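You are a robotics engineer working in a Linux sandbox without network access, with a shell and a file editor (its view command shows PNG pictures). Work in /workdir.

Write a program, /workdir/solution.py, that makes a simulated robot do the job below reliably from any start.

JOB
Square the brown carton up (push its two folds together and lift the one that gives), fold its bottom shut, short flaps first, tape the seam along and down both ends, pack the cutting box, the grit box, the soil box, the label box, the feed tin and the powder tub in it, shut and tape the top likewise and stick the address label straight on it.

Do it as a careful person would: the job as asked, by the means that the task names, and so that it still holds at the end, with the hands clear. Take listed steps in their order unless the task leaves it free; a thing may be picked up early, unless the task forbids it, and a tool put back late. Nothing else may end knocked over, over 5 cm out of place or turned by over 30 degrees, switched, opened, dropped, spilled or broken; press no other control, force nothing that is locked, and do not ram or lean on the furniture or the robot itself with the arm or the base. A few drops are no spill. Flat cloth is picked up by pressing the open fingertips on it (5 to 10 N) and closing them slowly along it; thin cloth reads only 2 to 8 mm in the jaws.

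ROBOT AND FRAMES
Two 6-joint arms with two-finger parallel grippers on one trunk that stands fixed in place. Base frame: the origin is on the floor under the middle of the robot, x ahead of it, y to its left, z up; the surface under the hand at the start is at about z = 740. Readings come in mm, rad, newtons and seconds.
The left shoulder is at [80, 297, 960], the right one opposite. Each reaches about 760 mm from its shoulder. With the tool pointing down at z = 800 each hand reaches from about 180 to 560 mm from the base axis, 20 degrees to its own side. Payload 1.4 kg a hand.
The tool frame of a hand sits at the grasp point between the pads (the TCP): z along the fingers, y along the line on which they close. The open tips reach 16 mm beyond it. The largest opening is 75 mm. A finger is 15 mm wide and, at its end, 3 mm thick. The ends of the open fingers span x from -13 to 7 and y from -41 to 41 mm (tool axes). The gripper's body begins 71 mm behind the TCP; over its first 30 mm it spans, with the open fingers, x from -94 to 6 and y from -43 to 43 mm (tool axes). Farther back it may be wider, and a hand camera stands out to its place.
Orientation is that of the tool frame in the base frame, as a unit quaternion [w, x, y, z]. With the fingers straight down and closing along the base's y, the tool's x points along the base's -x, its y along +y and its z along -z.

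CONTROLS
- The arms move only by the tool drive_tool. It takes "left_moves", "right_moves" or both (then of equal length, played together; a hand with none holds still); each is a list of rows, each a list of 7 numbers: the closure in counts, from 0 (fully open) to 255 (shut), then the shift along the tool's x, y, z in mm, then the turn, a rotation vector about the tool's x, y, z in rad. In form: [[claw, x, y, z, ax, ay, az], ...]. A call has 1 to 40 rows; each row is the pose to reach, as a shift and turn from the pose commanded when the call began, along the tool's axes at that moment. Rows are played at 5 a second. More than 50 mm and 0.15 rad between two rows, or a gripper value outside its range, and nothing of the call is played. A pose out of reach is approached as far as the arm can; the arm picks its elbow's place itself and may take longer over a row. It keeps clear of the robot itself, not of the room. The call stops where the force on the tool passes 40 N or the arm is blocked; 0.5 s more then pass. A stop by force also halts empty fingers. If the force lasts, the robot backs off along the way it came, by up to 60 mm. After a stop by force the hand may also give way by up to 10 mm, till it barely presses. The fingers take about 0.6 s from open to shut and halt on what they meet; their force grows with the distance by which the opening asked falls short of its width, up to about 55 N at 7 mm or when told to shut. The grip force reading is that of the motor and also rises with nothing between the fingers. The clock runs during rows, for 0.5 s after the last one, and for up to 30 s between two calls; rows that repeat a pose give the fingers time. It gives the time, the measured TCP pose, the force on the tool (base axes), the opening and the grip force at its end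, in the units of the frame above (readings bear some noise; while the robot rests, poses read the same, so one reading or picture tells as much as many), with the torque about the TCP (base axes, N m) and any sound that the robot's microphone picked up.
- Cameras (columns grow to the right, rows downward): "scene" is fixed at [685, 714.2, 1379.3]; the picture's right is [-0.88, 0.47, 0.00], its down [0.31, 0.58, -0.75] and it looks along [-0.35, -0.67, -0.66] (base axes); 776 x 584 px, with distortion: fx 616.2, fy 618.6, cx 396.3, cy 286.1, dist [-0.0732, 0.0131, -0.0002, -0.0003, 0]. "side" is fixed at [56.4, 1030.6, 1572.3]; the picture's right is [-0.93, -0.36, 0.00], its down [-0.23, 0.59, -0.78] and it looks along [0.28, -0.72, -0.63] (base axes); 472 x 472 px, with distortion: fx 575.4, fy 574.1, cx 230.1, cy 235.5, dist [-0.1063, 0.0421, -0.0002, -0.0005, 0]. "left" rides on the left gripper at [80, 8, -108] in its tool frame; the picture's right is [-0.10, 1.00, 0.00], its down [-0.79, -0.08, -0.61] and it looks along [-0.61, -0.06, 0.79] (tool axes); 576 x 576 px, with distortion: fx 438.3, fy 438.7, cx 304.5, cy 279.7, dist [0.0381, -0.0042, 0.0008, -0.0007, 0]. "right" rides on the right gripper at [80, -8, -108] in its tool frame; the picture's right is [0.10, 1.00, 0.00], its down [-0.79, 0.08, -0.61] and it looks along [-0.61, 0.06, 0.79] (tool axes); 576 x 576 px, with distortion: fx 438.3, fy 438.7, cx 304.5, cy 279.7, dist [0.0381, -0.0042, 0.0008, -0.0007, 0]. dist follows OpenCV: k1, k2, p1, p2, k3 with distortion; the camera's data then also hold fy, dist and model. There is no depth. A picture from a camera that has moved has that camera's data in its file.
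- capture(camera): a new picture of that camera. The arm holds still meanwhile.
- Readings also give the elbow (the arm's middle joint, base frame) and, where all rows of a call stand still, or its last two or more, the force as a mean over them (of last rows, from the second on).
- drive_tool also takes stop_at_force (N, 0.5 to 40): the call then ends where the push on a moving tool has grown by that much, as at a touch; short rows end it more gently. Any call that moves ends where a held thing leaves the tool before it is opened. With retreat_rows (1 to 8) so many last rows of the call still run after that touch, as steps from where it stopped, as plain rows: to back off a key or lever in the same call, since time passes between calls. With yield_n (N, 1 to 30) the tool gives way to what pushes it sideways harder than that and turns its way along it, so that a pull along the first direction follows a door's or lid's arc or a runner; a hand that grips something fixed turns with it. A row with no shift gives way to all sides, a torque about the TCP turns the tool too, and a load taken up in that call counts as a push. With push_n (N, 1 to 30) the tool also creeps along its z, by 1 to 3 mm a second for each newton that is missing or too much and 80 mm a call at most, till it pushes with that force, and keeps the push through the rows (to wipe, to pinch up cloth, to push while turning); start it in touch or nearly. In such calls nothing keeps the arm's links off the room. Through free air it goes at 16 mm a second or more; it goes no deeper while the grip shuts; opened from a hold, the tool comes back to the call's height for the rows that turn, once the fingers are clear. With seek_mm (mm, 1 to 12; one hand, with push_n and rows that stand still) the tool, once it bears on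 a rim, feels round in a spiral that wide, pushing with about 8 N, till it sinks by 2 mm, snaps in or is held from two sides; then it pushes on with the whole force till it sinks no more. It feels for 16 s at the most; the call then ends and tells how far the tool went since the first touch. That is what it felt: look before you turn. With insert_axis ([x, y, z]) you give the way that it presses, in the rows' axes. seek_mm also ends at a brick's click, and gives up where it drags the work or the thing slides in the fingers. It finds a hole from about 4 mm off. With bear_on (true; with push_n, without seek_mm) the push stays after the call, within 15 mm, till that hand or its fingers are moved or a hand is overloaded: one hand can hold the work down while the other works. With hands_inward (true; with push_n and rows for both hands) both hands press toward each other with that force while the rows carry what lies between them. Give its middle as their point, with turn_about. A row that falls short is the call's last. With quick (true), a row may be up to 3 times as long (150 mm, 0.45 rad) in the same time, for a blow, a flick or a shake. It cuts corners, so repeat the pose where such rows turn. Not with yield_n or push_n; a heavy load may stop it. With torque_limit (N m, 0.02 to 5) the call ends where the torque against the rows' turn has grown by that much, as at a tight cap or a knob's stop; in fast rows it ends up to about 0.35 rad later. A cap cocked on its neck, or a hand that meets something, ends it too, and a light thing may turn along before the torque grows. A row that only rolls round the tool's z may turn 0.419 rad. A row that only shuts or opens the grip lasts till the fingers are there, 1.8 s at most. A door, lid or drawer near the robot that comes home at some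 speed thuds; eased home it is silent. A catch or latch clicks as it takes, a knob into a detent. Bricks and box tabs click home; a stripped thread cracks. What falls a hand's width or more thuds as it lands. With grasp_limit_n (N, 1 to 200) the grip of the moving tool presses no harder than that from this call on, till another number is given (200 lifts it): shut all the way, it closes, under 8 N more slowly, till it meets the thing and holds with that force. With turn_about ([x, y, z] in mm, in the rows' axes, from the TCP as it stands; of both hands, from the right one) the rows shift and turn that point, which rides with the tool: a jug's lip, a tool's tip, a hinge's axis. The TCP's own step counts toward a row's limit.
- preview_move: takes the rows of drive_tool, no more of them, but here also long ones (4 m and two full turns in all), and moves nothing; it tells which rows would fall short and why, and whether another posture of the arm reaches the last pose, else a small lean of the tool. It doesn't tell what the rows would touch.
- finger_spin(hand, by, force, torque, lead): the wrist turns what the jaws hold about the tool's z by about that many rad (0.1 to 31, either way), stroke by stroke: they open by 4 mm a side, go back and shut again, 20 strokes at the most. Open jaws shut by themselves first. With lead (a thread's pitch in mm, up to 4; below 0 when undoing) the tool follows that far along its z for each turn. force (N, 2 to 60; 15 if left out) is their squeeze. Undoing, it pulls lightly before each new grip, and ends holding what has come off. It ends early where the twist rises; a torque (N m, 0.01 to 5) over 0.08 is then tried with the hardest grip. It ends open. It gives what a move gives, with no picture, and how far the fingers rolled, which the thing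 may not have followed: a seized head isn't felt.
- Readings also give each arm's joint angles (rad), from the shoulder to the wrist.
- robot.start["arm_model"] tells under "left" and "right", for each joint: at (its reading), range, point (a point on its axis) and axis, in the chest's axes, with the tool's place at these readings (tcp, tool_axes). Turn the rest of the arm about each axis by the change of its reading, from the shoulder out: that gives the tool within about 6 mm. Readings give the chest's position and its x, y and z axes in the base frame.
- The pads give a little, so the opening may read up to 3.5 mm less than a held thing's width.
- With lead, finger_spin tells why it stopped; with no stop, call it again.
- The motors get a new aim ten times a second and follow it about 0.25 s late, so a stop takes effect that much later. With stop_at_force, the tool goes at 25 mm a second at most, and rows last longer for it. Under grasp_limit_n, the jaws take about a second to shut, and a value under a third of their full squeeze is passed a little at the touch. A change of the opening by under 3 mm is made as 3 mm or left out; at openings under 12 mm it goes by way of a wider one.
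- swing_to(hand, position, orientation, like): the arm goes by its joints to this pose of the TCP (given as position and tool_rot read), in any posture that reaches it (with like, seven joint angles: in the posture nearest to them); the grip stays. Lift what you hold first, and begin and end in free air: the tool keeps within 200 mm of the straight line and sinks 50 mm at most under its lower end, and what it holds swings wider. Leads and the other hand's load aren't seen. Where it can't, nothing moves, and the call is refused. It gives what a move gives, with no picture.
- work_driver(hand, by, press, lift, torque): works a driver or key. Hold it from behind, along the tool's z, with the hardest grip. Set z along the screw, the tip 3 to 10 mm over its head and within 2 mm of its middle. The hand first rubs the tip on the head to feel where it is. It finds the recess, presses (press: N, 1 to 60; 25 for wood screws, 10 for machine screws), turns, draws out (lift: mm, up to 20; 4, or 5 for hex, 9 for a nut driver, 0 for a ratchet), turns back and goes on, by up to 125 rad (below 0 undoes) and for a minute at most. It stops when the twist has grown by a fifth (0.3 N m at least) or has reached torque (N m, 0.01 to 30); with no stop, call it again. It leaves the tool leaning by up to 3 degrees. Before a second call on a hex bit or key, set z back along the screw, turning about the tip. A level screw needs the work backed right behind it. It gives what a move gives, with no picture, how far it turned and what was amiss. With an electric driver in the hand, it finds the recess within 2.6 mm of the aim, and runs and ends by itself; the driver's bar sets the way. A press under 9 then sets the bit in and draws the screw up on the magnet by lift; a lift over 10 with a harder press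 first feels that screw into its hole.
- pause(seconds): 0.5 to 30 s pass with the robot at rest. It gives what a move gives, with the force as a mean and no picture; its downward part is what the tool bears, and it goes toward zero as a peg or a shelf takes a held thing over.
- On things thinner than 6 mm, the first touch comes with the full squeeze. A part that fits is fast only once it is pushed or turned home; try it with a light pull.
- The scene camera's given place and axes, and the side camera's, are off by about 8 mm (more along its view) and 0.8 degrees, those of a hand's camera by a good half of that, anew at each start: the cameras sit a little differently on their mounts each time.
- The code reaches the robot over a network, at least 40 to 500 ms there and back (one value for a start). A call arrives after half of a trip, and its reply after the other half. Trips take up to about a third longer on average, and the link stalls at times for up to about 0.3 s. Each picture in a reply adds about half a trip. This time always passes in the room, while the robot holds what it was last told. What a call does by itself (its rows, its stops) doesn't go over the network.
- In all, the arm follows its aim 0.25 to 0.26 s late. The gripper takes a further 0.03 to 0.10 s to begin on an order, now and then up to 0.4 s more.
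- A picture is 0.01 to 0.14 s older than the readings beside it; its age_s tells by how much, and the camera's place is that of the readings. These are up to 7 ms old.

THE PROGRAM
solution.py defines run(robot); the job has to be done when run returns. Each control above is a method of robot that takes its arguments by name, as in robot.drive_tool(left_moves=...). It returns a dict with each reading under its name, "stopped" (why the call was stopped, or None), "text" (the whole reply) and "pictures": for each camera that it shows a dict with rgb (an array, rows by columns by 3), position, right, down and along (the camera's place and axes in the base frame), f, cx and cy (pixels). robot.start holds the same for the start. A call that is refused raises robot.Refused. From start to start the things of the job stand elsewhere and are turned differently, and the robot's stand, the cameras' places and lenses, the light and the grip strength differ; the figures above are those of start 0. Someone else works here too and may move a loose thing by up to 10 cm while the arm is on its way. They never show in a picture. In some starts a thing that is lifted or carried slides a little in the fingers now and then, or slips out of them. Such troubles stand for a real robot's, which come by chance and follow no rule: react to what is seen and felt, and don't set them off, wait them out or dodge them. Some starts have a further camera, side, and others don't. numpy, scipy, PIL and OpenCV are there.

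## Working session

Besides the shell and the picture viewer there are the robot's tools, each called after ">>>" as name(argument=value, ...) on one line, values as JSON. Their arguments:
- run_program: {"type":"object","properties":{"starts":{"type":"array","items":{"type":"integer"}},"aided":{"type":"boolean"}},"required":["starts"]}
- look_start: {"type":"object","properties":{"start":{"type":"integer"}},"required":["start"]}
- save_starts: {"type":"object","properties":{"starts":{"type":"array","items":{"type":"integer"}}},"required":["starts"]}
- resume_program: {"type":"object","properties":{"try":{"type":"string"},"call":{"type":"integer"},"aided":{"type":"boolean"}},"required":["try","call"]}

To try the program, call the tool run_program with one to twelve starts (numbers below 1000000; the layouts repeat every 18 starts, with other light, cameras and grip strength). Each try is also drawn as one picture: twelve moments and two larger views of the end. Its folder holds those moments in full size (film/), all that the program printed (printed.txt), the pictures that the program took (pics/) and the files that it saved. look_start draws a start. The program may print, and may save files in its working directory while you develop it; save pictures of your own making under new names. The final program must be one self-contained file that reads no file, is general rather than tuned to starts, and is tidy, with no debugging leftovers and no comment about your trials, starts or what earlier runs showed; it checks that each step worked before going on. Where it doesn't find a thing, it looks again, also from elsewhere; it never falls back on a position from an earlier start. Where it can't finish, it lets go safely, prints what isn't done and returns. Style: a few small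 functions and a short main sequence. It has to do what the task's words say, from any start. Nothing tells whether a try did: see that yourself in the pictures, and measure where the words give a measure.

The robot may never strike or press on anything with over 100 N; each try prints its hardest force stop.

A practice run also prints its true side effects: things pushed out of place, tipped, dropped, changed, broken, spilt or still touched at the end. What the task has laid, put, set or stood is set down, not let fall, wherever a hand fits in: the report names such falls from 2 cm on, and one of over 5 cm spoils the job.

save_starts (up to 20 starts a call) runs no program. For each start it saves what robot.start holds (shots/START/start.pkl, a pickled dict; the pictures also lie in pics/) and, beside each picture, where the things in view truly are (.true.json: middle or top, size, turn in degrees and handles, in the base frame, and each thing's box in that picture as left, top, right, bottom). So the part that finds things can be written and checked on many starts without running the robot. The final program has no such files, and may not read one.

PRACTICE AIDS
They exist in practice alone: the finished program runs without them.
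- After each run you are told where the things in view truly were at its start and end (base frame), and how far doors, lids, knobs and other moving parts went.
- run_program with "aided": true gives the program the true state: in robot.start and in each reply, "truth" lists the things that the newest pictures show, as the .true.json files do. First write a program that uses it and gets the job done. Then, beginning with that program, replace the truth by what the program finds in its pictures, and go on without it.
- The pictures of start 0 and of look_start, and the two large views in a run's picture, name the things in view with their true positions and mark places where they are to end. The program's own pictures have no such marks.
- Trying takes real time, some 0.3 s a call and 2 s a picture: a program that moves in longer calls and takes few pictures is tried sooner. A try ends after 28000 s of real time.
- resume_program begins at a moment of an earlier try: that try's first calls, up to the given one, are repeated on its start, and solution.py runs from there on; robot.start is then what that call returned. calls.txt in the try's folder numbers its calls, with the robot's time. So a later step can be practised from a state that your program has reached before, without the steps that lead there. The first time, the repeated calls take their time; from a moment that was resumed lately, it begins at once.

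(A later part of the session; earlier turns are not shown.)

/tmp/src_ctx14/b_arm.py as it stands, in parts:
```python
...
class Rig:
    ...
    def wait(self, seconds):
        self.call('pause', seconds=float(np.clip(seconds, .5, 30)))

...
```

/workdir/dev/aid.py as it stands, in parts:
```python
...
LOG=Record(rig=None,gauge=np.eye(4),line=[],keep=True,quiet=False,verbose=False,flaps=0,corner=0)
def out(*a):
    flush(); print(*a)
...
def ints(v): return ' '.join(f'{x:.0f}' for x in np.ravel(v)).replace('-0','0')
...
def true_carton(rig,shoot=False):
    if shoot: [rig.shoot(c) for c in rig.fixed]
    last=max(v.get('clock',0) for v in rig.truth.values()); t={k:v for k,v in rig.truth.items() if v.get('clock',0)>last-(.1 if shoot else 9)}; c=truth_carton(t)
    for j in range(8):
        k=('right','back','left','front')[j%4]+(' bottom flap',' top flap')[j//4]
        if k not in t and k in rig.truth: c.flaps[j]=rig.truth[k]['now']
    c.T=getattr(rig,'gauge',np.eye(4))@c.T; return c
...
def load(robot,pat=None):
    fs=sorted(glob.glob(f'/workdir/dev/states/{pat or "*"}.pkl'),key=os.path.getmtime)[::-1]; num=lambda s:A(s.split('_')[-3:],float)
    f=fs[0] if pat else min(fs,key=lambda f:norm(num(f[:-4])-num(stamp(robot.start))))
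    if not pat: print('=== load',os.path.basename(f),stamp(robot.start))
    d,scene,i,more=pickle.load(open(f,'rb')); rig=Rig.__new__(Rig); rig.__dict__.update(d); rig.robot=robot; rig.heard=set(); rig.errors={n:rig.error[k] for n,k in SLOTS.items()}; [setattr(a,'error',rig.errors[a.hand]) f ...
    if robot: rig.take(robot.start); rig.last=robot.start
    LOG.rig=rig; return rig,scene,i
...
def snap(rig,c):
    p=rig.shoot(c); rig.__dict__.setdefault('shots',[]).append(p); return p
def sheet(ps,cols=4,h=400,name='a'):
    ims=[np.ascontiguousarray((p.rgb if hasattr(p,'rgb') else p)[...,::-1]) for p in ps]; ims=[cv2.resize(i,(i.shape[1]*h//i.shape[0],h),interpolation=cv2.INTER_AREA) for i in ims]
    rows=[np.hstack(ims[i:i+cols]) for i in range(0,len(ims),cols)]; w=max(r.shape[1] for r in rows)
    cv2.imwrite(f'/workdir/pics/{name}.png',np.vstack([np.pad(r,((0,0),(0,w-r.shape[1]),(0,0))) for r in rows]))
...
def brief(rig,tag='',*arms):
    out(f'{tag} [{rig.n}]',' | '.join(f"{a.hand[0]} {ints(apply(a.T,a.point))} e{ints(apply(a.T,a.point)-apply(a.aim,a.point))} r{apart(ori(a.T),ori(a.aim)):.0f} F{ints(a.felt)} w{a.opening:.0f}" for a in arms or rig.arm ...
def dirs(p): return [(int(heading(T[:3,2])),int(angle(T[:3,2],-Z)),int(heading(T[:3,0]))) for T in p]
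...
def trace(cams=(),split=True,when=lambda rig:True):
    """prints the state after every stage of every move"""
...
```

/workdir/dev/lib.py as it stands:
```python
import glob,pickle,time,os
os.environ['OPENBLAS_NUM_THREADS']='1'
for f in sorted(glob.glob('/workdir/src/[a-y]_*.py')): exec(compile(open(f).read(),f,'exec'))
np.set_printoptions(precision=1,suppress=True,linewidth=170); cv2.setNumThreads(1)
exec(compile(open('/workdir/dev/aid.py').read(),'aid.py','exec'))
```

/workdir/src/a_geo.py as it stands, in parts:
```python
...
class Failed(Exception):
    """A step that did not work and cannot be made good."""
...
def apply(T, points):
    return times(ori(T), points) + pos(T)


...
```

>>> run_program(starts=[0,1,2,6], aided=true)

```text
start 0: the program ran to its end; ended at 262 s after 143 calls; force stops 0; side effects: none; picture: runs/129_start0/film.png
truly, at the start (base frame, mm): brown carton middle [429.0, 21.0, 742.0], turned -90.0 degrees; cutting box middle [272.0, 385.0, 760.0], turned 95.0 degrees; brown carton inside top [384.0, 21.0, 828.0], turned -90.0 degrees; grit box middle [316.0, 240.0, 759.0], turned 174.0 degrees; soil box middle [412.0, 363.0, 760.0], turned -18.0 degrees; label box middle [443.0, 209.0, 752.0], turned 26.0 degrees; feed tin middle [526.0, 367.0, 759.0], turned 14.0 degrees; powder tub middle [561.0, 184.0, 760.0], turned 93.0 degrees; address label middle [611.0, -191.0, 815.0], turned -98.0 degrees; brown carton front bottom flap middle [335.0, 22.0, 742.0], turned to 0.0 degrees (shut 90.0, open 0.0); brown carton left bottom flap middle [339.0, 57.0, 749.0], turned to 0.0 degrees (shut 90.0, open 0.0); brown carton back bottom flap middle [334.0, -148.0, 752.0], turned to 0.0 degrees (shut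 90.0, open 0.0); brown carton left wall middle [429.0, 56.0, 749.0], turned to 2.0 degrees (shut 90.0, open 0.0); brown carton back wall middle [428.0, -149.0, 752.0], turned to 178.0 degrees (shut 90.0, open 0.0); brown carton left top flap middle [519.0, 56.0, 749.0], turned to 0.0 degrees (shut 90.0, open 0.0); brown carton front top flap middle [523.0, 21.0, 742.0], turned to 0.0 degrees (shut 90.0, open 0.0)
truly, at the end (base frame, mm): brown carton middle [394.0, -135.0, 742.0], turned -88.0 degrees; cutting box middle [272.0, 385.0, 760.0], turned 95.0 degrees; grit box middle [316.0, 240.0, 759.0], turned 174.0 degrees; soil box middle [412.0, 363.0, 760.0], turned -18.0 degrees; label box middle [443.0, 209.0, 752.0], turned 26.0 degrees; feed tin middle [526.0, 367.0, 759.0], turned 14.0 degrees; powder tub middle [561.0, 184.0, 760.0], turned 93.0 degrees; address label middle [611.0, -191.0, 815.0], turned -98.0 degrees; brown carton back bottom flap middle [302.0, -191.0, 906.0], turned to 1.6 degrees (shut 90.0, open 0.0); brown carton back wall middle [396.0, -188.0, 907.0], turned to 108.4 degrees (shut 90.0, open 0.0); brown carton back top flap middle [489.0, -185.0, 907.0], turned to 0.0 degrees (shut 90.0, open 0.0); brown carton right bottom flap middle [309.0, -286.0, 824.0], turned to -0.2 degrees (shut 90.0, open 0.0); brown carton left bottom flap middle [301.0, -43.0, 825.0], turned to 1.3 degrees (shut 90.0, open 0.0); brown carton right wall middle [399.0, -283.0, 824.0], turned to 71.6 degrees (shut 90.0, open 0.0); brown carton left wall middle [391.0, -40.0, 825.0], turned to 71.6 degrees (shut 90.0, open 0.0); brown carton right top flap middle [489.0, -280.0, 824.0], turned to -0.0 degrees (shut 90.0, open 0.0)
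truly, parts that move: brown carton front bottom flap turns from 90 (shut) to 0 (open) degrees: 0 at the start, 0 to 0.5 on the way, 0.5 at the end; brown carton left bottom flap turns from 90 (shut) to 0 (open) degrees: 0 at the start, 0 to 3.7 on the way, 1.3 at the end; brown carton back bottom flap turns from 90 (shut) to 0 (open) degrees: 0 at the start, 0 to 11.6 on the way, 1.6 at the end; brown carton left wall turns from 90 (shut) to 0 (open) degrees: 2 at the start, 2 to 135 on the way, 71.6 at the end; brown carton back wall turns from 90 (shut) to 0 (open) degrees: 178 at the start, 45 to 178 on the way, 108.4 at the end; brown carton left top flap turns from 90 (shut) to 0 (open) degrees: 0 at the start, 0 to 0 on the way, 0 at the end; brown carton front top flap turns from 90 (shut) to 0 (open) degrees: 0 at the start, 0 to 0 on the way, 0 at the end; brown carton right bottom flap turns from 90 (shut) to 0 (open) degrees: -0 at the start, -0.2 to -0 on the way, -0.2 at the end

start 1: the program ran to its end; ended at 295 s after 157 calls; force stops 0; side effects: none; picture: runs/129_start1/film.png
truly, at the start (base frame, mm): brown carton middle [340.0, 21.0, 742.0], turned -86.0 degrees; cutting box middle [280.0, 230.0, 760.0], turned -137.0 degrees; brown carton inside top [295.0, 18.0, 828.0], turned -86.0 degrees; grit box middle [399.0, 218.0, 759.0], turned 176.0 degrees; soil box middle [258.0, 367.0, 760.0], turned 91.0 degrees; label box middle [406.0, 402.0, 752.0], turned 10.0 degrees; feed tin middle [525.0, 59.0, 759.0], turned 119.0 degrees; powder tub middle [551.0, -21.0, 760.0], turned -118.0 degrees; address label middle [698.0, -201.0, 815.0], turned -100.0 degrees; brown carton front bottom flap middle [246.0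, 15.0, 742.0], turned to 0.0 degrees (shut 90.0, open 0.0); brown carton left bottom flap middle [248.0, 50.0, 749.0], turned to 0.0 degrees (shut 90.0, open 0.0); brown carton left wall middle [337.0, 56.0, 749.0], turned to 2.0 degrees (shut 90.0, open 0.0); brown carton back bottom flap middle [257.0, -155.0, 752.0], turned to 0.0 degrees (shut 90.0, open 0.0); brown carton back wall middle [350.0, -149.0, 752.0], turned to 178.0 degrees (shut 90.0, open 0.0); brown carton right bottom flap middle [263.0, -190.0, 745.0], turned to -0.0 degrees (shut 90.0, open 0.0); brown carton right wall middle [353.0, -184.0, 745.0], turned to 2.0 degrees (shut 90.0, open 0.0)
truly, at the end (base frame, mm): cutting box middle [280.0, 231.0, 760.0], turned -138.0 degrees; brown carton inside top [300.0, 65.0, 828.0], turned -81.0 degrees; grit box middle [398.0, 229.0, 759.0], turned -173.0 degrees; soil box middle [258.0, 367.0, 760.0], turned 91.0 degrees; label box middle [406.0, 402.0, 752.0], turned 10.0 degrees; feed tin middle [564.0, 62.0, 759.0], turned 119.0 degrees; powder tub middle [544.0, 142.0, 760.0], turned -78.0 degrees; address label middle [698.0, -201.0, 815.0], turned -100.0 degrees; brown carton back wall middle [365.0, -60.0, 851.0], turned to 141.7 degrees (shut 90.0, open 0.0); brown carton back bottom flap middle [272.0, -75.0, 851.0], turned to 0.1 degrees (shut 90.0, open 0.0); brown carton back top flap middle [458.0, -46.0, 851.0], turned to 0.1 degrees (shut 90.0, open 0.0); brown carton left wall middle [336.0, 126.0, 798.0], turned to 38.3 degrees (shut 90.0, open 0.0); brown carton left bottom flap middle [247.0, 112.0, 798.0], turned to 0.0 degrees (shut 90.0, open 0.0); brown carton left top flap middle [425.0, 139.0, 798.0], turned to 0.3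 degrees (shut 90.0, open 0.0); brown carton right bottom flap middle [285.0, -128.0, 795.0], turned to 0.0 degrees (shut 90.0, open 0.0); brown carton right wall middle [374.0, -114.0, 795.0], turned to 38.3 degrees (shut 90.0, open 0.0)
truly, parts that move: brown carton front bottom flap turns from 90 (shut) to 0 (open) degrees: 0 at the start, 0 to 0.1 on the way, 0.1 at the end; brown carton left bottom flap turns from 90 (shut) to 0 (open) degrees: 0 at the start, 0 to 0 on the way, 0 at the end; brown carton left wall turns from 90 (shut) to 0 (open) degrees: 2 at the start, 2 to 100.2 on the way, 38.3 at the end; brown carton back bottom flap turns from 90 (shut) to 0 (open) degrees: 0 at the start, 0 to 0.1 on the way, 0.1 at the end; brown carton back wall turns from 90 (shut) to 0 (open) degrees: 178 at the start, 79.8 to 178 on the way, 141.7 at the end; brown carton right bottom flap turns from 90 (shut) to 0 (open) degrees: -0 at the start, -0 to -0 on the way, 0 at the end; brown carton right wall turns from 90 (shut) to 0 (open) degrees: 2 at the start, 2 to 100.2 on the way, 38.3 at the end; brown carton back top flap turns from 90 (shut) to 0 (open) degrees: 0 at the start, 0 to 0.1 on the way, 0.1 at the end

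start 2: the program ran to its end; ended at 663 s after 349 calls; force stops 0; side effects: soil box was let fall 3 cm into its place; picture: runs/129_start2/film.png
truly, at the start (base frame, mm): brown carton middle [325.0, -85.0, 742.0], turned -90.0 degrees; cutting box middle [264.0, 311.0, 760.0], turned -105.0 degrees; brown carton inside top [280.0, -85.0, 828.0], turned -90.0 degrees; grit box middle [262.0, 190.0, 759.0], turned -96.0 degrees; soil box middle [526.0, 287.0, 760.0], turned 19.0 degrees; label box middle [384.0, 205.0, 752.0], turned 173.0 degrees; feed tin middle [393.0, 319.0, 759.0], turned 40.0 degrees; powder tub middle [513.0, 77.0, 760.0], turned 65.0 degrees; address label middle [550.0, -310.0, 815.0], turned -90.0 degrees; brown carton left bottom flap middle [235.0, -50.0, 749.0], turned to 0.0 degrees (shut 90.0, open 0.0); brown carton left wall middle [325.0, -50.0, 749.0], turned to 2.0 degrees (shut 90.0, open 0.0); brown carton front bottom flap middle [231.0, -85.0, 742.0], turned to 0.0 degrees (shut 90.0, open 0.0); brown carton left top flap middle [415.0, -50.0, 749.0], turned to 0.0 degrees (shut 90.0, open 0.0); brown carton front top flap middle [419.0, -85.0, 742.0], turned to 0.0 degrees (shut 90.0, open 0.0); brown carton back bottom flap middle [231.0, -255.0, 752.0], turned to 0.0 degrees (shut 90.0, open 0.0); brown carton back wall middle [325.0, -255.0, 752.0], turned to 178.0 degrees (shut 90.0, open 0.0)
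truly, at the end (base frame, mm): brown carton middle [454.0, 12.0, 792.0], turned -39.0 degrees; cutting box middle [264.0, 311.0, 760.0], turned -105.0 degrees; grit box middle [262.0, 190.0, 759.0], turned -96.0 degrees; soil box middle [504.0, 281.0, 760.0], turned 20.0 degrees; feed tin middle [464.0, -47.0, 766.0], turned 5.0 degrees; powder tub middle [479.0, -104.0, 767.0], turned 124.0 degrees; address label middle [550.0, -310.0, 815.0], turned -90.0 degrees; brown carton front top flap middle [454.0, 11.0, 886.0], turned to 1.0 degrees (shut 90.0, open 0.0); brown carton back top flap middle [341.0, -119.0, 886.0], turned to 0.4 degrees (shut 90.0, open 0.0); leaflet middle [664.0, 20.0, 873.0], turned -90.0 degrees; brown carton left wall middle [303.0, 22.0, 792.0], turned to 92.0 degrees (shut 90.0, open 0.0); brown carton front bottom flap middle [427.0, -22.0, 742.0], turned to 90.3 degrees (shut 90.0, open 0.0); brown carton left top flap middle [302.0, 23.0, 882.0], turned to -0.3 degrees (shut 90.0, open 0.0); brown carton left bottom flap middle [335.0, -6.0, 746.0], turned to 90.0 degrees (shut 90.0, open 0.0); brown carton back wall middle [341.0, -120.0, 792.0], turned to 88.0 degrees (shut 90.0, open 0.0); green tape gun middle [341.0, -536.0, 769.0], turned 14.0 degrees
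truly, parts that move: brown carton left bottom flap turns from 90 (shut) to 0 (open) degrees: 0 at the start, 0 to 153 on the way, 90 at the end; brown carton left wall turns from 90 (shut) to 0 (open) degrees: 2 at the start, 2 to 99.8 on the way, 92 at the end; brown carton front bottom flap turns from 90 (shut) to 0 (open) degrees: 0 at the start, -4.1 to 90.4 on the way, 90.3 at the end; brown carton left top flap turns from 90 (shut) to 0 (open) degrees: 0 at the start, -0.3 to 0 on the way, -0.3 at the end; brown carton front top flap turns from 90 (shut) to 0 (open) degrees: 0 at the start, -0.6 to 1.3 on the way, 1 at the end; brown carton back bottom flap turns from 90 (shut) to 0 (open) degrees: 0 at the start, -1.5 to 90.4 on the way, 90.2 at the end; brown carton back wall turns from 90 (shut) to 0 (open) degrees: 178 at the start, 45 to 178 on the way, 88 at the end; brown carton back top flap turns from 90 (shut) to 0 (open) degrees: 0 at the start, 0 to 1.5 on the way, 0.4 at the end

start 6: the program ran to its end; ended at 990 s after 544 calls; force stops 0; side effects: pk gun is still touched; pk carton front top is still touched; picture: runs/129_start6/film.png
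truly, at the start (base frame, mm): brown carton middle [325.0, 15.0, 742.0], turned -90.0 degrees; cutting box middle [208.0, 409.0, 760.0], turned 83.0 degrees; brown carton inside top [280.0, 15.0, 828.0], turned -90.0 degrees; grit box middle [230.0, 225.0, 759.0], turned 0.0 degrees; soil box middle [389.0, 348.0, 760.0], turned 179.0 degrees; label box middle [424.0, 193.0, 752.0], turned 152.0 degrees; feed tin middle [524.0, 159.0, 759.0], turned 12.0 degrees; powder tub middle [535.0, 385.0, 760.0], turned 158.0 degrees; address label middle [550.0, -210.0, 815.0], turned -90.0 degrees; brown carton left bottom flap middle [235.0, 50.0, 749.0], turned to 0.0 degrees (shut 90.0, open 0.0); brown carton left wall middle [325.0, 50.0, 749.0], turned to 2.0 degrees (shut 90.0, open 0.0); brown carton front bottom flap middle [231.0, 15.0, 742.0], turned to 0.0 degrees (shut 90.0, open 0.0); brown carton left top flap middle [415.0, 50.0, 749.0], turned to 0.0 degrees (shut 90.0, open 0.0); brown carton front top flap middle [419.0, 15.0, 742.0], turned to 0.0 degrees (shut 90.0, open 0.0); brown carton back bottom flap middle [231.0, -155.0, 752.0], turned to 0.0 degrees (shut 90.0, open 0.0); brown carton back wall middle [325.0, -155.0, 752.0], turned to 178.0 degrees (shut 90.0, open 0.0)
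truly, at the end (base frame, mm): brown carton middle [369.0, -8.0, 792.0], turned 5.0 degrees; brown carton inside top [377.0, -94.0, 748.0], turned 5.0 degrees; grit box middle [340.0, -47.0, 766.0], turned -168.0 degrees; soil box middle [448.0, -135.0, 767.0], turned -173.0 degrees; powder tub middle [465.0, -72.0, 767.0], turned 102.0 degrees; address label middle [550.0, -211.0, 815.0], turned -90.0 degrees; brown carton front top flap middle [370.0, -23.0, 883.0], turned to 20.5 degrees (shut 90.0, open 0.0); green tape gun middle [561.0, -98.0, 939.0], turned -46.0 degrees; brown carton left top flap middle [298.0, -101.0, 844.0], turned to 82.9 degrees (shut 90.0, open 0.0); brown carton right top flap middle [455.0, -88.0, 845.0], turned to 82.8 degrees (shut 90.0, open 0.0); brown carton left wall middle [255.0, -105.0, 792.0], turned to 89.9 degrees (shut 90.0, open 0.0); brown carton right bottom flap middle [455.0, -88.0, 745.0], turned to 89.8 degrees (shut 90.0, open 0.0); brown carton right wall middle [498.0, -84.0, 792.0], turned to 89.9 degrees (shut 90.0, open 0.0); brown carton back top flap middle [384.0, -180.0, 886.0], turned to 0.8 degrees (shut 90.0, open 0.0); brown carton back wall middle [384.0, -181.0, 792.0], turned to 90.1 degrees (shut 90.0, open 0.0); label feeder middle [576.0, -211.0, 777.0], turned -90.0 degrees
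truly, parts that move: brown carton left bottom flap turns from 90 (shut) to 0 (open) degrees: 0 at the start, 0 to 153.7 on the way, 89.8 at the end; brown carton left wall turns from 90 (shut) to 0 (open) degrees: 2 at the start, 2 to 100.2 on the way, 89.9 at the end; brown carton front bottom flap turns from 90 (shut) to 0 (open) degrees: 0 at the start, -3.7 to 90.3 on the way, 90 at the end; brown carton left top flap turns from 90 (shut) to 0 (open) degrees: 0 at the start, -4.7 to 112.7 on the way, 82.9 at the end; brown carton front top flap turns from 90 (shut) to 0 (open) degrees: 0 at the start, 0 to 23.3 on the way, 20.5 at the end; brown carton back bottom flap turns from 90 (shut) to 0 (open) degrees: 0 at the start, -1.5 to 90.3 on the way, 90 at the end; brown carton back wall turns from 90 (shut) to 0 (open) degrees: 178 at the start, 45 to 178 on the way, 90.1 at the end; brown carton right bottom flap turns from 90 (shut) to 0 (open) degrees: -0 at the start, -0 to 154.5 on the way, 89.8 at the end
```

```bash
cd /workdir; cat dev/log*.txt | cut -c1-330
```

```text
  c55 at 431 -63 h90 k2 | guess -1 -52 0 r0 | seen 0 0 0 r0 k0 q88/26
=== 00-6850 cams ['scene', 'side'] y714 worst 1 near 232
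0 make_room @56
    gun:2(0) [tape gu 74 e1 3 2 q18/3]
1 square_up @75
    c81 c90 [ahead 2 1] [ahead 34 0] [ahead 62 7] [ahead 88 0] [ahead 100 -2] c119(386 -144 h90 k88)
2 stand_on_end @120
  c143 at 397 -161 h92 k72 f[0 2 1 0 0 0 0 0] | guess -5 111 52 r99 | seen 4 -2 -1 r1 k-2 q76/4
FAILED 143 Failed('the carton still lies on its side')
  end @143 sim 262 real 240 cpu 33 mem 573
  c55 at 341 -64 h94 k2 | guess 89 -51 0 r4 | seen 0 0 0 r0 k0 q88/26
=== 01-5940 cams ['scene', 'side'] y-621 worst 1 near 221
0 make_room @56
    gun:0(1) [tape gu 58 e0 3 2 q40/1] powdl>:5 feedl>:5
1 square_up @104
    c110
  c119 at 366 -131 h94 k2 | guess 3 -5 -1 r5 | seen 0 -1 -1 r0 k0 q82/4
    [ahead 2 3] [ahead 34 1] [ahead 62 6] [ahead 88 0] [ahead 100 -1]
  c145 at 350 6 h99 k38 f[0 0 0 0 0 0 0 0] | guess 17 -144 32 r5 | seen 6 -30 12 r0 k11 q35/4
  c151 at 350 6 h99 k38 f[0 0 0 0 0 0 0 0] | guess 17 -144 32 r5 | seen 7 -31 11 r0 k11 q34/8
  c157 at 350 6 h99 k38 f[0 0 0 0 0 0 0 0] | guess 17 -144 32 r5 | seen 7 -31 11 r0 k11 q35/12
FAILED 157 Failed('the carton is not seen')
  end @157 sim 294 real 272 cpu 38 mem 564
  c55 at 325 -171 h90 k2 | guess 105 56 0 r0 | seen 0 0 0 r0 k0 q83/26
=== 02-4418 cams ['scene', 'side'] y-686 worst 2 near 192
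0 make_room @56
    gun:0(0) [tape gu 58 e7 2 1 q41/1] [tape gu 74 e7 3 2 q23/3]
1 square_up @75
    c81 [ahead 2 2] [ahead 34 -2] [ahead 62 6] [ahead 88 1] [ahead 100 1] c110(323 -144 h89 k88)
2 stand_on_end @111
    pinch:39
  c133 at 397 -66 h138 k90 f[1 1 19 1 0 0 0 0] | guess -16 15 0 r0 | seen 2 0 0 r0 k1 f[1 0 1 3] q68/4
3 fold_in @134
    tip:5 tip:6 tip:5 tip:6 c154(399 -58 h140 k88 f94 -2 91 -2)
4 seal @155
    tip:4 tip:4
  c172 at 412 -70 h141 k92 f[94 90 91 90 0 0 0 0] | guess -10 12 0 r2 | seen 1 -1 0 r0 k0 f[-4 0 -1 0] q62/3
    [gun 4 -1 -6 0 57] [gun 1 0 0 0 74] [wall 1] roll:24(136 -57 48) roll:1(-45 0 78) <204 right hand the arm would meet the other arm> [wall 3 10 rip] <213 snap> c227(411 -71 h141 k92 f94 90 91 90) [tape 99 99 99 99 99 99 99 99]
5 turn_over @230
    c249 <250 left hand the arm would meet the robot's body> c268
6 pack @269
    [powder  272 e2 4 0 q31/1] c292 label:4 c314 feedl:8 c339 soill:8 [soil bo 342 e-4 -1 0 q42/1] <348 stopped in row 3 (left hand): the held thing left the tool>
FAILED 349 Slipped('something slipped out of the left hand')
  end @349 sim 662 real 573 cpu 50 mem 563
  c55 at 317 -67 h90 k2 | guess 113 -48 0 r0 | seen 0 0 0 r0 k0 q86/26
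=== 06-665 cams ['scene', 'side'] y822 worst 2 near 173
0 make_room @56
    gun:0(0) [tape gu 74 e2 4 2 q24/3]
1 square_up @75
    c81
  c90 at 333 -125 h90 k2 | guess 3 -4 -1 r4 | seen -1 -1 -1 r0 k0 q79/4
    [ahead 2 2] [ahead 34 0] [ahead 62 5] [ahead 88 0] [ahead 100 0] c119(328 -145 h89 k88)
2 stand_on_end @120
    pinch:33
  c143 at 396 -12 h142 k90 f[1 0 16 1 0 0 0 0] | guess -15 11 0 r0 | seen 1 1 0 r0 k-0 f[0 0 0 1] q81/4
3 fold_in @144
    tip:5 tip:9 tip:5 tip:6 c165(393 -4 h143 k88 f92 -1 92 -2)
4 seal @166
    tip:5 tip:5 c182(399 -11 h143 k92 f92 90 92 90) [gun 2 -1 -4 0 60] [gun 0 0 0 -1 78] [wall 1] roll:54(136 -57 48) roll:2(-60 0 78) [wall 0 10 rip] <220 snap> c234 [tape 99 99 99 99 99 99 99 99]
5 turn_over @237
    c256
  c274 at 409 23 h147 k92 f[90 90 90 90 0 0 0 1] | guess -17 -33 3 r5 | seen 0 0 3 r0 k-0 f[2 2 2 1] q73/4
6 pack @275
    tip:6 [astray right -13 -8 -6 1] c294 c317 label:4 c341 feedl:4 c366 soill:7 c391 cuttl:12 [cutting 394 e5 38 1 q28/1] <402 left hand the arm would meet the robot's body> [feel 34] [feel 38] [feel 35] [feel 35] [feel 37] [feel 38] [feel 38] [feel 36] [feel 36] c427 gritl>:13 c450 gritr:8 [grit bo 453 e0 3 -1 q35/1]
  c474 at 406 -12 h142 k92 f[90 90 90 90 0 0 -2 2] | guess -9 9 3 r1 | seen 0 3 3 r0 k0 f[2 1 3 3] q72/4
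7 fold_in @475
    tip:7 tip:5 tip:5 c495(406 -12 h142 k92 f72 0 66 0)
8 seal @496
    tip:9
  c522 at 420 -41 h156 k90 f[90 90 90 90 75 1 75 10] | guess -13 29 3 r14 | seen 1 2 3 r1 k0 f[15 89 15 80] q52/3
    [gun 2 -1 -5 0 61] [astray right 0 5 15 2] [gun -1 0 0 8 78] [wall 0] [no rip ] [wall 35]
FAILED 544 Failed('the carton is not where it was seen')
  end @544 sim 990 real 865 cpu 67 mem 565
```

```bash
cd /workdir; sed -n '118,145p' runs/129_start0/calls.txt | cut -c1-200; ls runs/129_start0/film runs/129_start0/pics | tr '\n' ' ' | cut -c1-1500; cat dev/fr.py dev/fl.py
```

```text
118 214.8 s capture
119 214.9 s capture
120 217.9 s pause
121 220.4 s drive_tool
122 227.1 s drive_tool
123 228.1 s drive_tool
124 229.1 s drive_tool
125 230.1 s drive_tool
126 231.9 s drive_tool
127 233.5 s drive_tool
128 234.7 s drive_tool
129 238.8 s drive_tool
130 239.8 s drive_tool
131 241.5 s drive_tool
132 243.1 s drive_tool
133 244.7 s drive_tool
134 246.3 s drive_tool
135 248.1 s drive_tool
136 249.7 s drive_tool
137 251.3 s drive_tool
138 256.6 s drive_tool
139 256.7 s capture
140 261.6 s drive_tool
141 261.7 s capture
142 261.9 s capture
143 262.0 s capture
runs/129_start0/film: 00_0s.png 01_21s.png 02_42s.png 03_65s.png 04_84s.png 05_121s.png 06_137s.png 07_159s.png 08_178s.png 09_209s.png 10_240s.png 11_262s.png  runs/129_start0/pics: 000_left.json 000_left.png 000_right.json 000_right.png 000_scene.json 000_scene.png 000_side.json 000_side.png 006_right.json 006_right.png 008_right.json 008_right.png 011_right.json 011_right.png 013_right.json 013_right.png 016_right.json 016_right.png 018_right.json 018_right.png 020_right.json 020_right.png 023_right.json 023_right.png 025_right.json 025_right.png 028_right.json 028_right.png 030_right.json 030_right.png 033_right.json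 033_right.png 037_left.json 037_left.png 039_left.json 039_left.png 041_left.json 041_left.png 044_left.json 044_left.png 046_left.json 046_left.png 049_left.json 049_left.png 051_left.json 051_left.png 053_left.json 053_left.png 056_left.json 056_left.png 058_left.json 058_left.png 060_left.json 060_left.png 063_left.json 063_left.png 065_scene.json 065_scene.png 066_side.json 066_side.png 070_right.json 070_right.png 087_right.json 087_right.png 088_scene.json 088_scene.png 089_side.json 089_side.png 092_left.json 092_left.png 095_right.json 095_right.png 096_scene.json 096_scene.png 097_side.json 097_side.png 103_left.json 103_left.png 106_right.json 106_right.png 107_scene.json 107_scene.png 108_side.json 108_side.png 138_left.json 138_left.png 140_right.json 140_right.png 141_scene.json 141_scene.png 142_side.json 142_side.png 165_left.json 165_left.png 
from bot2 import *
import glob
np.set_printoptions(precision=2)
for f in sorted(glob.glob('fr_*.pkl')):
    D=pickle.load(open(f,'rb'))
    for h in H:
        c=A([d[h]['c'] for d in D]); q=A([d[h]['q'] for d in D]); e=np.degrees(c-q); dq=np.degrees(np.diff(q,axis=0,prepend=q[:1])); G=A([weight_torque(h,x) for x in q])
        still=np.abs(np.diff(c,axis=0,prepend=c[:1]*0)).max(1)<1e-6
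        print(f,h,'creep in pause',np.abs(dq[still]).mean(0))
        for j in range(6):
            m=np.abs(dq[:,j])>.4; s=np.sign(dq[m,j]); X=np.c_[np.ones(m.sum()),s,G[m,j],s*np.abs(G[m,j]),s*(np.abs(dq[m,j])>5)]
            w=np.linalg.lstsq(X,e[m,j],rcond=None)[0]; w2=np.linalg.lstsq(X[:,:2],e[m,j],rcond=None)[0]
            print('  ',j,m.sum(),w,'res %.3f'%np.std(X@w-e[m,j]),'|',w2,'%.3f'%np.std(X[:,:2]@w2-e[m,j]),'G %.1f %.1f'%(G[:,j].min(),G[:,j].max()))
from lib import *
def pair(rig,c,ks,angles,radii,room,push=2.,off=25):
    st={}
    for arm,k in zip(rig.arms,ks):
        st[arm]=[]; arm.width=0; arm.point=TIP
        for a,r in zip(angles,radii):
            cc=c.folded({j:a for j in ks}); F=cc.flap(k); side=F[:3,1]*np.sign(F[1,1])*arm.side*off*(abs(F[1,1])>.5)
            st[arm].append((apply(F,(CARD/2,0,r))+side,-push*F[:3,0],room+cc.panels(),pointing(unit(-F[:3,0]-1.2*Z-.7*arm.side*Y),45)))
    L,R=rig.arms; pl=fingertip_path(rig,L,st[L])
    for _ in range(2):
        pr=fingertip_path(rig,R,st[R],partner=pl); w=rig.worst; pl=fingertip_path(rig,L,st[L],partner=pr)
    print('paths',ks,round(rig.worst,1),dirs(pl),round(w,1),dirs(pr))
    return {L:pl,R:pr},{a:A([s[1] for s in st[a]]) for a in st}
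if __name__=='__main__':
    rig,m=dummy('short')
    for ks in ((0,2),(2,0)): pair(rig,m.c,ks,(-3,20,45,70,95,125),(72,70,66,62,58,52),m.room)
    pair(rig,m.c,(1,3),(-3,20,45,70,90),(72,70,66,62,58),m.room)
```

View /workdir/runs/129_start0/film.png

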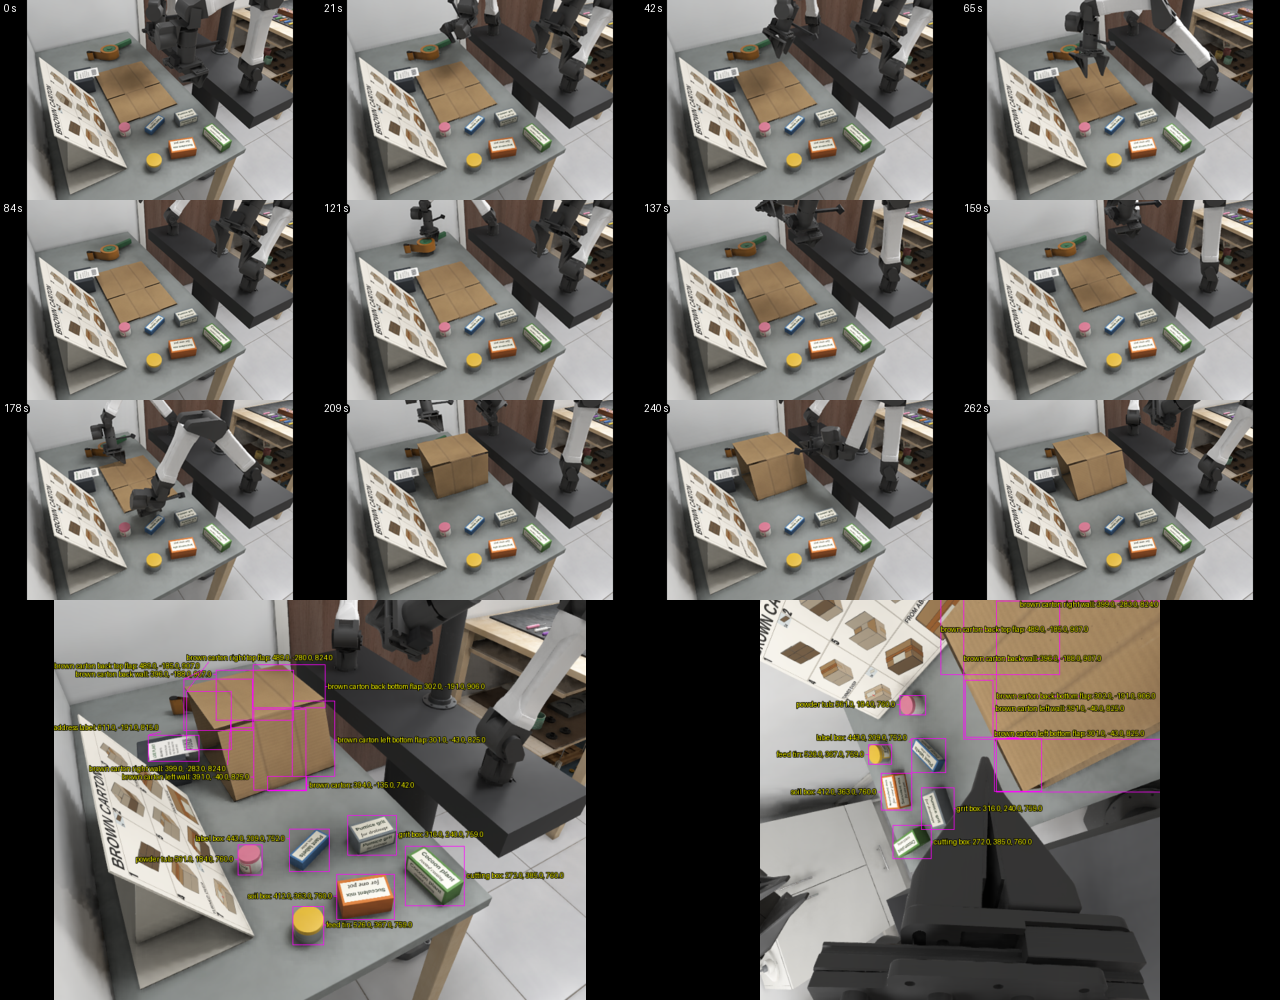

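```bash
cd /workdir; cat > dev/exp.py <<'E'
from lib import *
import lib
def run(robot):
    rig,scene,i=load(robot); LOG.verbose=True; n0=rig.n
    trace(('left',),when=lambda r:len(getattr(r,'shots',[]))<6)
    _send=Rig.settle
    try: STEPS[i](rig,scene)
    finally: sheet(rig.shots,3,500)
E
rm -f dev/log* pics/a.png
```

```text
(no output)
```

>>> resume_program(try="129_start0", call=120, aided=true)

```text
start 0: the program ran to its end; ended at 265 s after 41 calls; force stops 0; side effects: none; picture: runs/130_start0/film.png
truly, at the start (base frame, mm): brown carton middle [429.0, 21.0, 742.0], turned -90.0 degrees; cutting box middle [272.0, 385.0, 760.0], turned 95.0 degrees; brown carton inside top [384.0, 21.0, 828.0], turned -90.0 degrees; grit box middle [316.0, 240.0, 759.0], turned 174.0 degrees; soil box middle [412.0, 363.0, 760.0], turned -18.0 degrees; label box middle [443.0, 209.0, 752.0], turned 26.0 degrees; feed tin middle [526.0, 367.0, 759.0], turned 14.0 degrees; powder tub middle [561.0, 184.0, 760.0], turned 93.0 degrees; address label middle [611.0, -191.0, 815.0], turned -98.0 degrees; brown carton front bottom flap middle [335.0, 22.0, 742.0], turned to 0.0 degrees (shut 90.0, open 0.0); brown carton left bottom flap middle [339.0, 57.0, 749.0], turned to 0.0 degrees (shut 90.0, open 0.0); brown carton back bottom flap middle [334.0, -148.0, 752.0], turned to 0.0 degrees (shut 90.0, open 0.0); brown carton left wall middle [429.0, 56.0, 749.0], turned to 2.0 degrees (shut 90.0, open 0.0); brown carton back wall middle [428.0, -149.0, 752.0], turned to 178.0 degrees (shut 90.0, open 0.0); brown carton left top flap middle [519.0, 56.0, 749.0], turned to 0.0 degrees (shut 90.0, open 0.0); brown carton front top flap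 middle [523.0, 21.0, 742.0], turned to 0.0 degrees (shut 90.0, open 0.0)
truly, at the end (base frame, mm): brown carton middle [391.0, -137.0, 742.0], turned -88.0 degrees; cutting box middle [272.0, 385.0, 760.0], turned 95.0 degrees; grit box middle [316.0, 240.0, 759.0], turned 174.0 degrees; soil box middle [412.0, 363.0, 760.0], turned -18.0 degrees; label box middle [443.0, 209.0, 752.0], turned 26.0 degrees; feed tin middle [526.0, 367.0, 759.0], turned 14.0 degrees; powder tub middle [561.0, 184.0, 760.0], turned 93.0 degrees; address label middle [611.0, -191.0, 815.0], turned -98.0 degrees; brown carton back bottom flap middle [299.0, -190.0, 906.0], turned to 2.8 degrees (shut 90.0, open 0.0); brown carton back wall middle [393.0, -188.0, 908.0], turned to 107.3 degrees (shut 90.0, open 0.0); brown carton back top flap middle [486.0, -185.0, 908.0], turned to 0.0 degrees (shut 90.0, open 0.0); brown carton right bottom flap middle [305.0, -287.0, 824.0], turned to -0.7 degrees (shut 90.0, open 0.0); brown carton left bottom flap middle [299.0, -44.0, 825.0], turned to 1.3 degrees (shut 90.0, open 0.0); brown carton right wall middle [395.0, -284.0, 824.0], turned to 72.7 degrees (shut 90.0, open 0.0); brown carton left wall middle [389.0, -41.0, 825.0], turned to 72.7 degrees (shut 90.0, open 0.0); brown carton right top flap middle [485.0, -282.0, 824.0], turned to -0.0 degrees (shut 90.0, open 0.0)
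truly, parts that move: brown carton front bottom flap turns from 90 (shut) to 0 (open) degrees: 0 at the start, 0 to 0.3 on the way, 0.3 at the end; brown carton left bottom flap turns from 90 (shut) to 0 (open) degrees: 0 at the start, 0 to 4.3 on the way, 1.3 at the end; brown carton back bottom flap turns from 90 (shut) to 0 (open) degrees: 0 at the start, 0 to 12.9 on the way, 2.8 at the end; brown carton left wall turns from 90 (shut) to 0 (open) degrees: 2 at the start, 2 to 135 on the way, 72.7 at the end; brown carton back wall turns from 90 (shut) to 0 (open) degrees: 178 at the start, 45 to 178 on the way, 107.3 at the end; brown carton left top flap turns from 90 (shut) to 0 (open) degrees: 0 at the start, 0 to 0 on the way, 0 at the end; brown carton front top flap turns from 90 (shut) to 0 (open) degrees: 0 at the start, 0 to 0 on the way, 0 at the end; brown carton back top flap turns from 90 (shut) to 0 (open) degrees: 0 at the start, 0 to 0 on the way, 0 at the end
```

```bash
cd /workdir; cat dev/log*.txt | cut -c1-330
```

```text
=== load 00-6850_2_120_217.90_268.9_230.5.pkl 217.90_269.0_230.5
    pinch:0 tip:0
390 -155 828 h91 k79 [126] l 279 -4 914 e1 0 -1 r0 F-1 1 2 w26 | r 281 -283 909 e-3 -7 4 r2 F-2 -2 3 w0
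393 -157 826 h92 k77 [132] l 278 -45 917 e-1 -3 2 r1 F-1 5 2 w26 | r 287 -265 905 e2 7 -1 r2 F0 -5 5 w0
394 -157 826 h92 k77 [136] l 277 -45 914 e-2 -3 -2 r1 F0 4 0 w0
394 -163 825 h92 k73 [140] l 278 -46 913 e0 -4 -3 r0 F0 1 -3 w0 | r 284 -316 926 e-2 7 1 r2 F0 1 -2 w0
394 -163 825 h92 k73 [145] l 279 -47 961 e1 -6 17 r4 F1 0 -1 w0
394 -162 825 h92 k73 [149] l 302 -34 1043 e1 -1 19 r4 F1 -2 -2 w0
  c161 at 394 -162 h92 k73 f[-1 3 1 0 0 0 0 0] | guess -2 112 52 r99 | seen 4 -2 -1 r1 k-2 q76/4
Traceback (most recent call last):
  File "solution.py", line 7, in run
    exp.run(robot)
    ~~~~~~~^^^^^^^
  File "/workdir/dev/exp.py", line 7, in run
    try: STEPS[i](rig,scene)
         ~~~~~~~~^^^^^^^^^^^
  File "/workdir/src/g_turn.py", line 121, in stand_on_end
    raise Failed('the carton still lies on its side')
lib.Failed: the carton still lies on its side
```

View /workdir/pics/a.png

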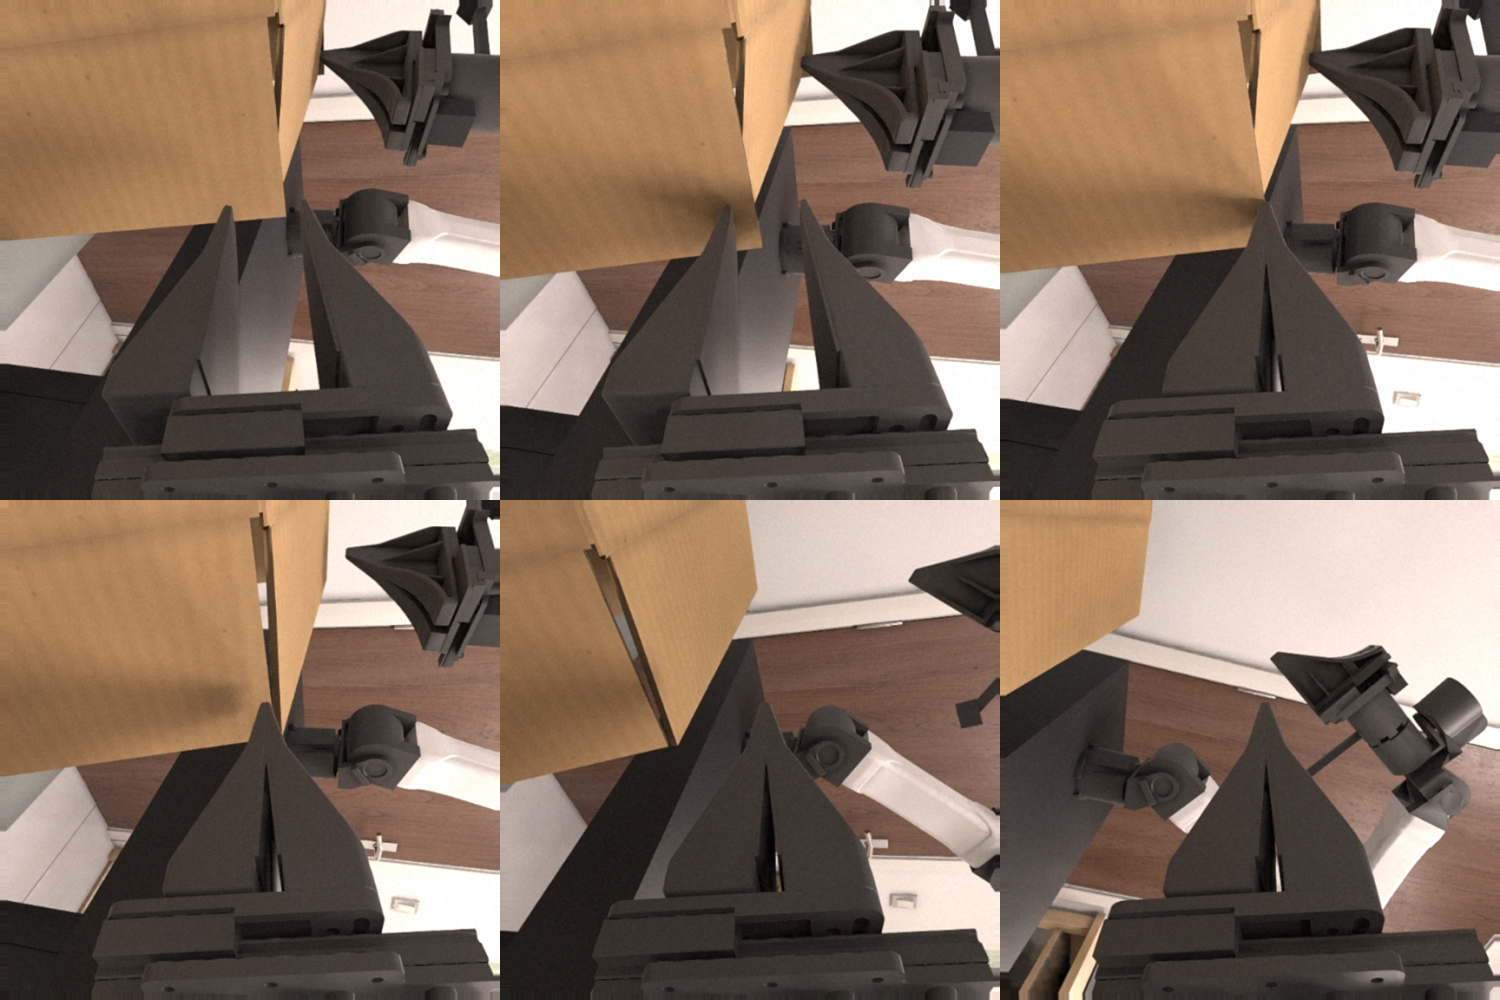

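```bash
cd /workdir; cat > dev/exp.py <<'E'
from lib import *
import lib
def run(robot):
    rig,scene,i=load(robot); c=scene.carton; out('seen',ints(pos(c.T)),c.corner)
    def st(tag):
        t=true_carton(rig,True); brief(rig,f'{tag} t{rig.clock:.0f} {ints(pos(t.T))} k{t.corner:.1f}')
    st('start'); rig.wait(4); st('wait');  rig.wait(8); st('wait')
    _t=Rig.travel
    def travel(s,arm,*a,**k):
        r=_t(s,arm,*a,**k); st('travel'); 
        if arm is s.left: raise Failed('x')
    Rig.travel=travel
    try: STEPS[i](rig,scene)
    except Failed: pass
E
rm -f dev/log* pics/a.png
```

```text
(no output)
```

>>> resume_program(try="129_start0", call=120, aided=true)

```text
start 0: the program ran to its end; ended at 242 s after 14 calls; force stops 0; side effects: pk carton back bottom is still touched; picture: runs/131_start0/film.png
truly, at the start (base frame, mm): brown carton middle [429.0, 21.0, 742.0], turned -90.0 degrees; cutting box middle [272.0, 385.0, 760.0], turned 95.0 degrees; brown carton inside top [384.0, 21.0, 828.0], turned -90.0 degrees; grit box middle [316.0, 240.0, 759.0], turned 174.0 degrees; soil box middle [412.0, 363.0, 760.0], turned -18.0 degrees; label box middle [443.0, 209.0, 752.0], turned 26.0 degrees; feed tin middle [526.0, 367.0, 759.0], turned 14.0 degrees; powder tub middle [561.0, 184.0, 760.0], turned 93.0 degrees; address label middle [611.0, -191.0, 815.0], turned -98.0 degrees; brown carton front bottom flap middle [335.0, 22.0, 742.0], turned to 0.0 degrees (shut 90.0, open 0.0); brown carton left bottom flap middle [339.0, 57.0, 749.0], turned to 0.0 degrees (shut 90.0, open 0.0); brown carton back bottom flap middle [334.0, -148.0, 752.0], turned to 0.0 degrees (shut 90.0, open 0.0); brown carton left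 wall middle [429.0, 56.0, 749.0], turned to 2.0 degrees (shut 90.0, open 0.0); brown carton back wall middle [428.0, -149.0, 752.0], turned to 178.0 degrees (shut 90.0, open 0.0); brown carton left top flap middle [519.0, 56.0, 749.0], turned to 0.0 degrees (shut 90.0, open 0.0); brown carton front top flap middle [523.0, 21.0, 742.0], turned to 0.0 degrees (shut 90.0, open 0.0)
truly, at the end (base frame, mm): brown carton middle [388.0, -139.0, 742.0], turned -89.0 degrees; cutting box middle [272.0, 385.0, 760.0], turned 95.0 degrees; grit box middle [316.0, 240.0, 759.0], turned 174.0 degrees; soil box middle [412.0, 363.0, 760.0], turned -18.0 degrees; label box middle [443.0, 209.0, 752.0], turned 26.0 degrees; feed tin middle [526.0, 367.0, 759.0], turned 14.0 degrees; powder tub middle [561.0, 184.0, 760.0], turned 93.0 degrees; address label middle [611.0, -191.0, 815.0], turned -98.0 degrees; brown carton left bottom flap middle [297.0, -39.0, 827.0], turned to 0.0 degrees (shut 90.0, open 0.0); brown carton right bottom flap middle [300.0, -283.0, 826.0], turned to -0.5 degrees (shut 90.0, open 0.0); brown carton back bottom flap middle [295.0, -180.0, 904.0], turned to 8.7 degrees (shut 90.0, open 0.0); brown carton left wall middle [387.0, -38.0, 827.0], turned to 76.4 degrees (shut 90.0, open 0.0); brown carton right wall middle [390.0, -281.0, 826.0], turned to 76.4 degrees (shut 90.0, open 0.0); brown carton back wall middle [388.0, -179.0, 911.0], turned to 103.6 degrees (shut 90.0, open 0.0); brown carton left top flap middle [477.0, -36.0, 827.0], turned to 0.0 degrees (shut 90.0, open 0.0); brown carton front bottom flap middle [294.0, -141.0, 742.0], turned to 0.3 degrees (shut 90.0, open 0.0)
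truly, parts that move: brown carton front bottom flap turns from 90 (shut) to 0 (open) degrees: 0 at the start, 0 to 0.3 on the way, 0.3 at the end; brown carton left bottom flap turns from 90 (shut) to 0 (open) degrees: 0 at the start, 0 to 0 on the way, 0 at the end; brown carton back bottom flap turns from 90 (shut) to 0 (open) degrees: 0 at the start, 0 to 11.6 on the way, 8.7 at the end; brown carton left wall turns from 90 (shut) to 0 (open) degrees: 2 at the start, 2 to 88.2 on the way, 76.4 at the end; brown carton back wall turns from 90 (shut) to 0 (open) degrees: 178 at the start, 91.8 to 178 on the way, 103.6 at the end; brown carton left top flap turns from 90 (shut) to 0 (open) degrees: 0 at the start, 0 to 0 on the way, 0 at the end; brown carton front top flap turns from 90 (shut) to 0 (open) degrees: 0 at the start, 0 to 0 on the way, 0 at the end; brown carton right bottom flap turns from 90 (shut) to 0 (open) degrees: 0 at the start, -0.5 to 0 on the way, -0.5 at the end
```

```bash
cd /workdir; cat dev/log*.txt | cut -c1-330
```

```text
=== load 00-6850_2_120_217.90_268.9_230.5.pkl 217.90_269.0_230.5
seen 389 -145 828 87.67799688630438
start t218 386 -144 829 k88.2 [122] l 274 8 1113 e0 1 4 r0 F0 0 -2 w0 | r 236 -257 1099 e1 4 1 r1 F3 -2 1 w58
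wait t223 386 -144 829 k88.2 [125] l 274 7 1113 e0 1 4 r0 F1 -1 0 w0 | r 236 -257 1099 e1 4 1 r1 F2 -2 0 w58
wait t232 386 -144 829 k88.2 [128] l 274 7 1114 e-1 0 5 r0 F0 1 -1 w0 | r 236 -257 1099 e1 4 1 r1 F1 -1 -1 w58
travel t235 386 -149 828 k84.9 [131] l 273 19 1125 e-1 0 5 r0 F0 0 0 w0 | r 280 -292 908 e-5 -2 3 r2 F-3 0 4 w0
travel t242 390 -159 826 k76.4 [134] l 279 3 915 e1 -1 0 r0 F0 1 2 w26 | r 280 -294 907 e-5 -3 2 r2 F-2 0 4 w0
```

```bash
cd /workdir; cat > dev/exp.py <<'E'
from lib import *
import lib
def run(robot):
    rig,scene,i=load(robot); c=scene.carton; out('seen',ints(pos(c.T)),c.corner)
    def st(tag):
        t=true_carton(rig,True); brief(rig,f'{tag} t{rig.clock:.0f} {ints(pos(t.T))} k{t.corner:.1f} f{ints(t.flaps[:4])}',rig.right)
    _m=Rig.move
    def move(s,paths,*a,**k):
        p=paths[rig.right]; out(len(p),[ints(apply(T,TIP)) for T in p[::max(1,len(p)//8)]],dirs(p[[0,len(p)//2,-1]]))
        n=len(p); cuts=[0,n-12,n-8,n-6,n-4,n-2,n]
        for a0,b in zip(cuts,cuts[1:]):
            _m(s,{rig.right:p[a0:b]},**k); st(b)
        snap(rig,'scene'); snap(rig,'left'); rig.wait(3); st('w');  rig.wait(3); st('w'); snap(rig,'scene'); snap(rig,'left'); sheet(rig.shots,2,500)
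        raise Failed('x')
    Rig.move=move
    try: STEPS[i](rig,scene)
    except Failed: pass
E
rm -f dev/log* pics/a.png
```

```text
(no output)
```

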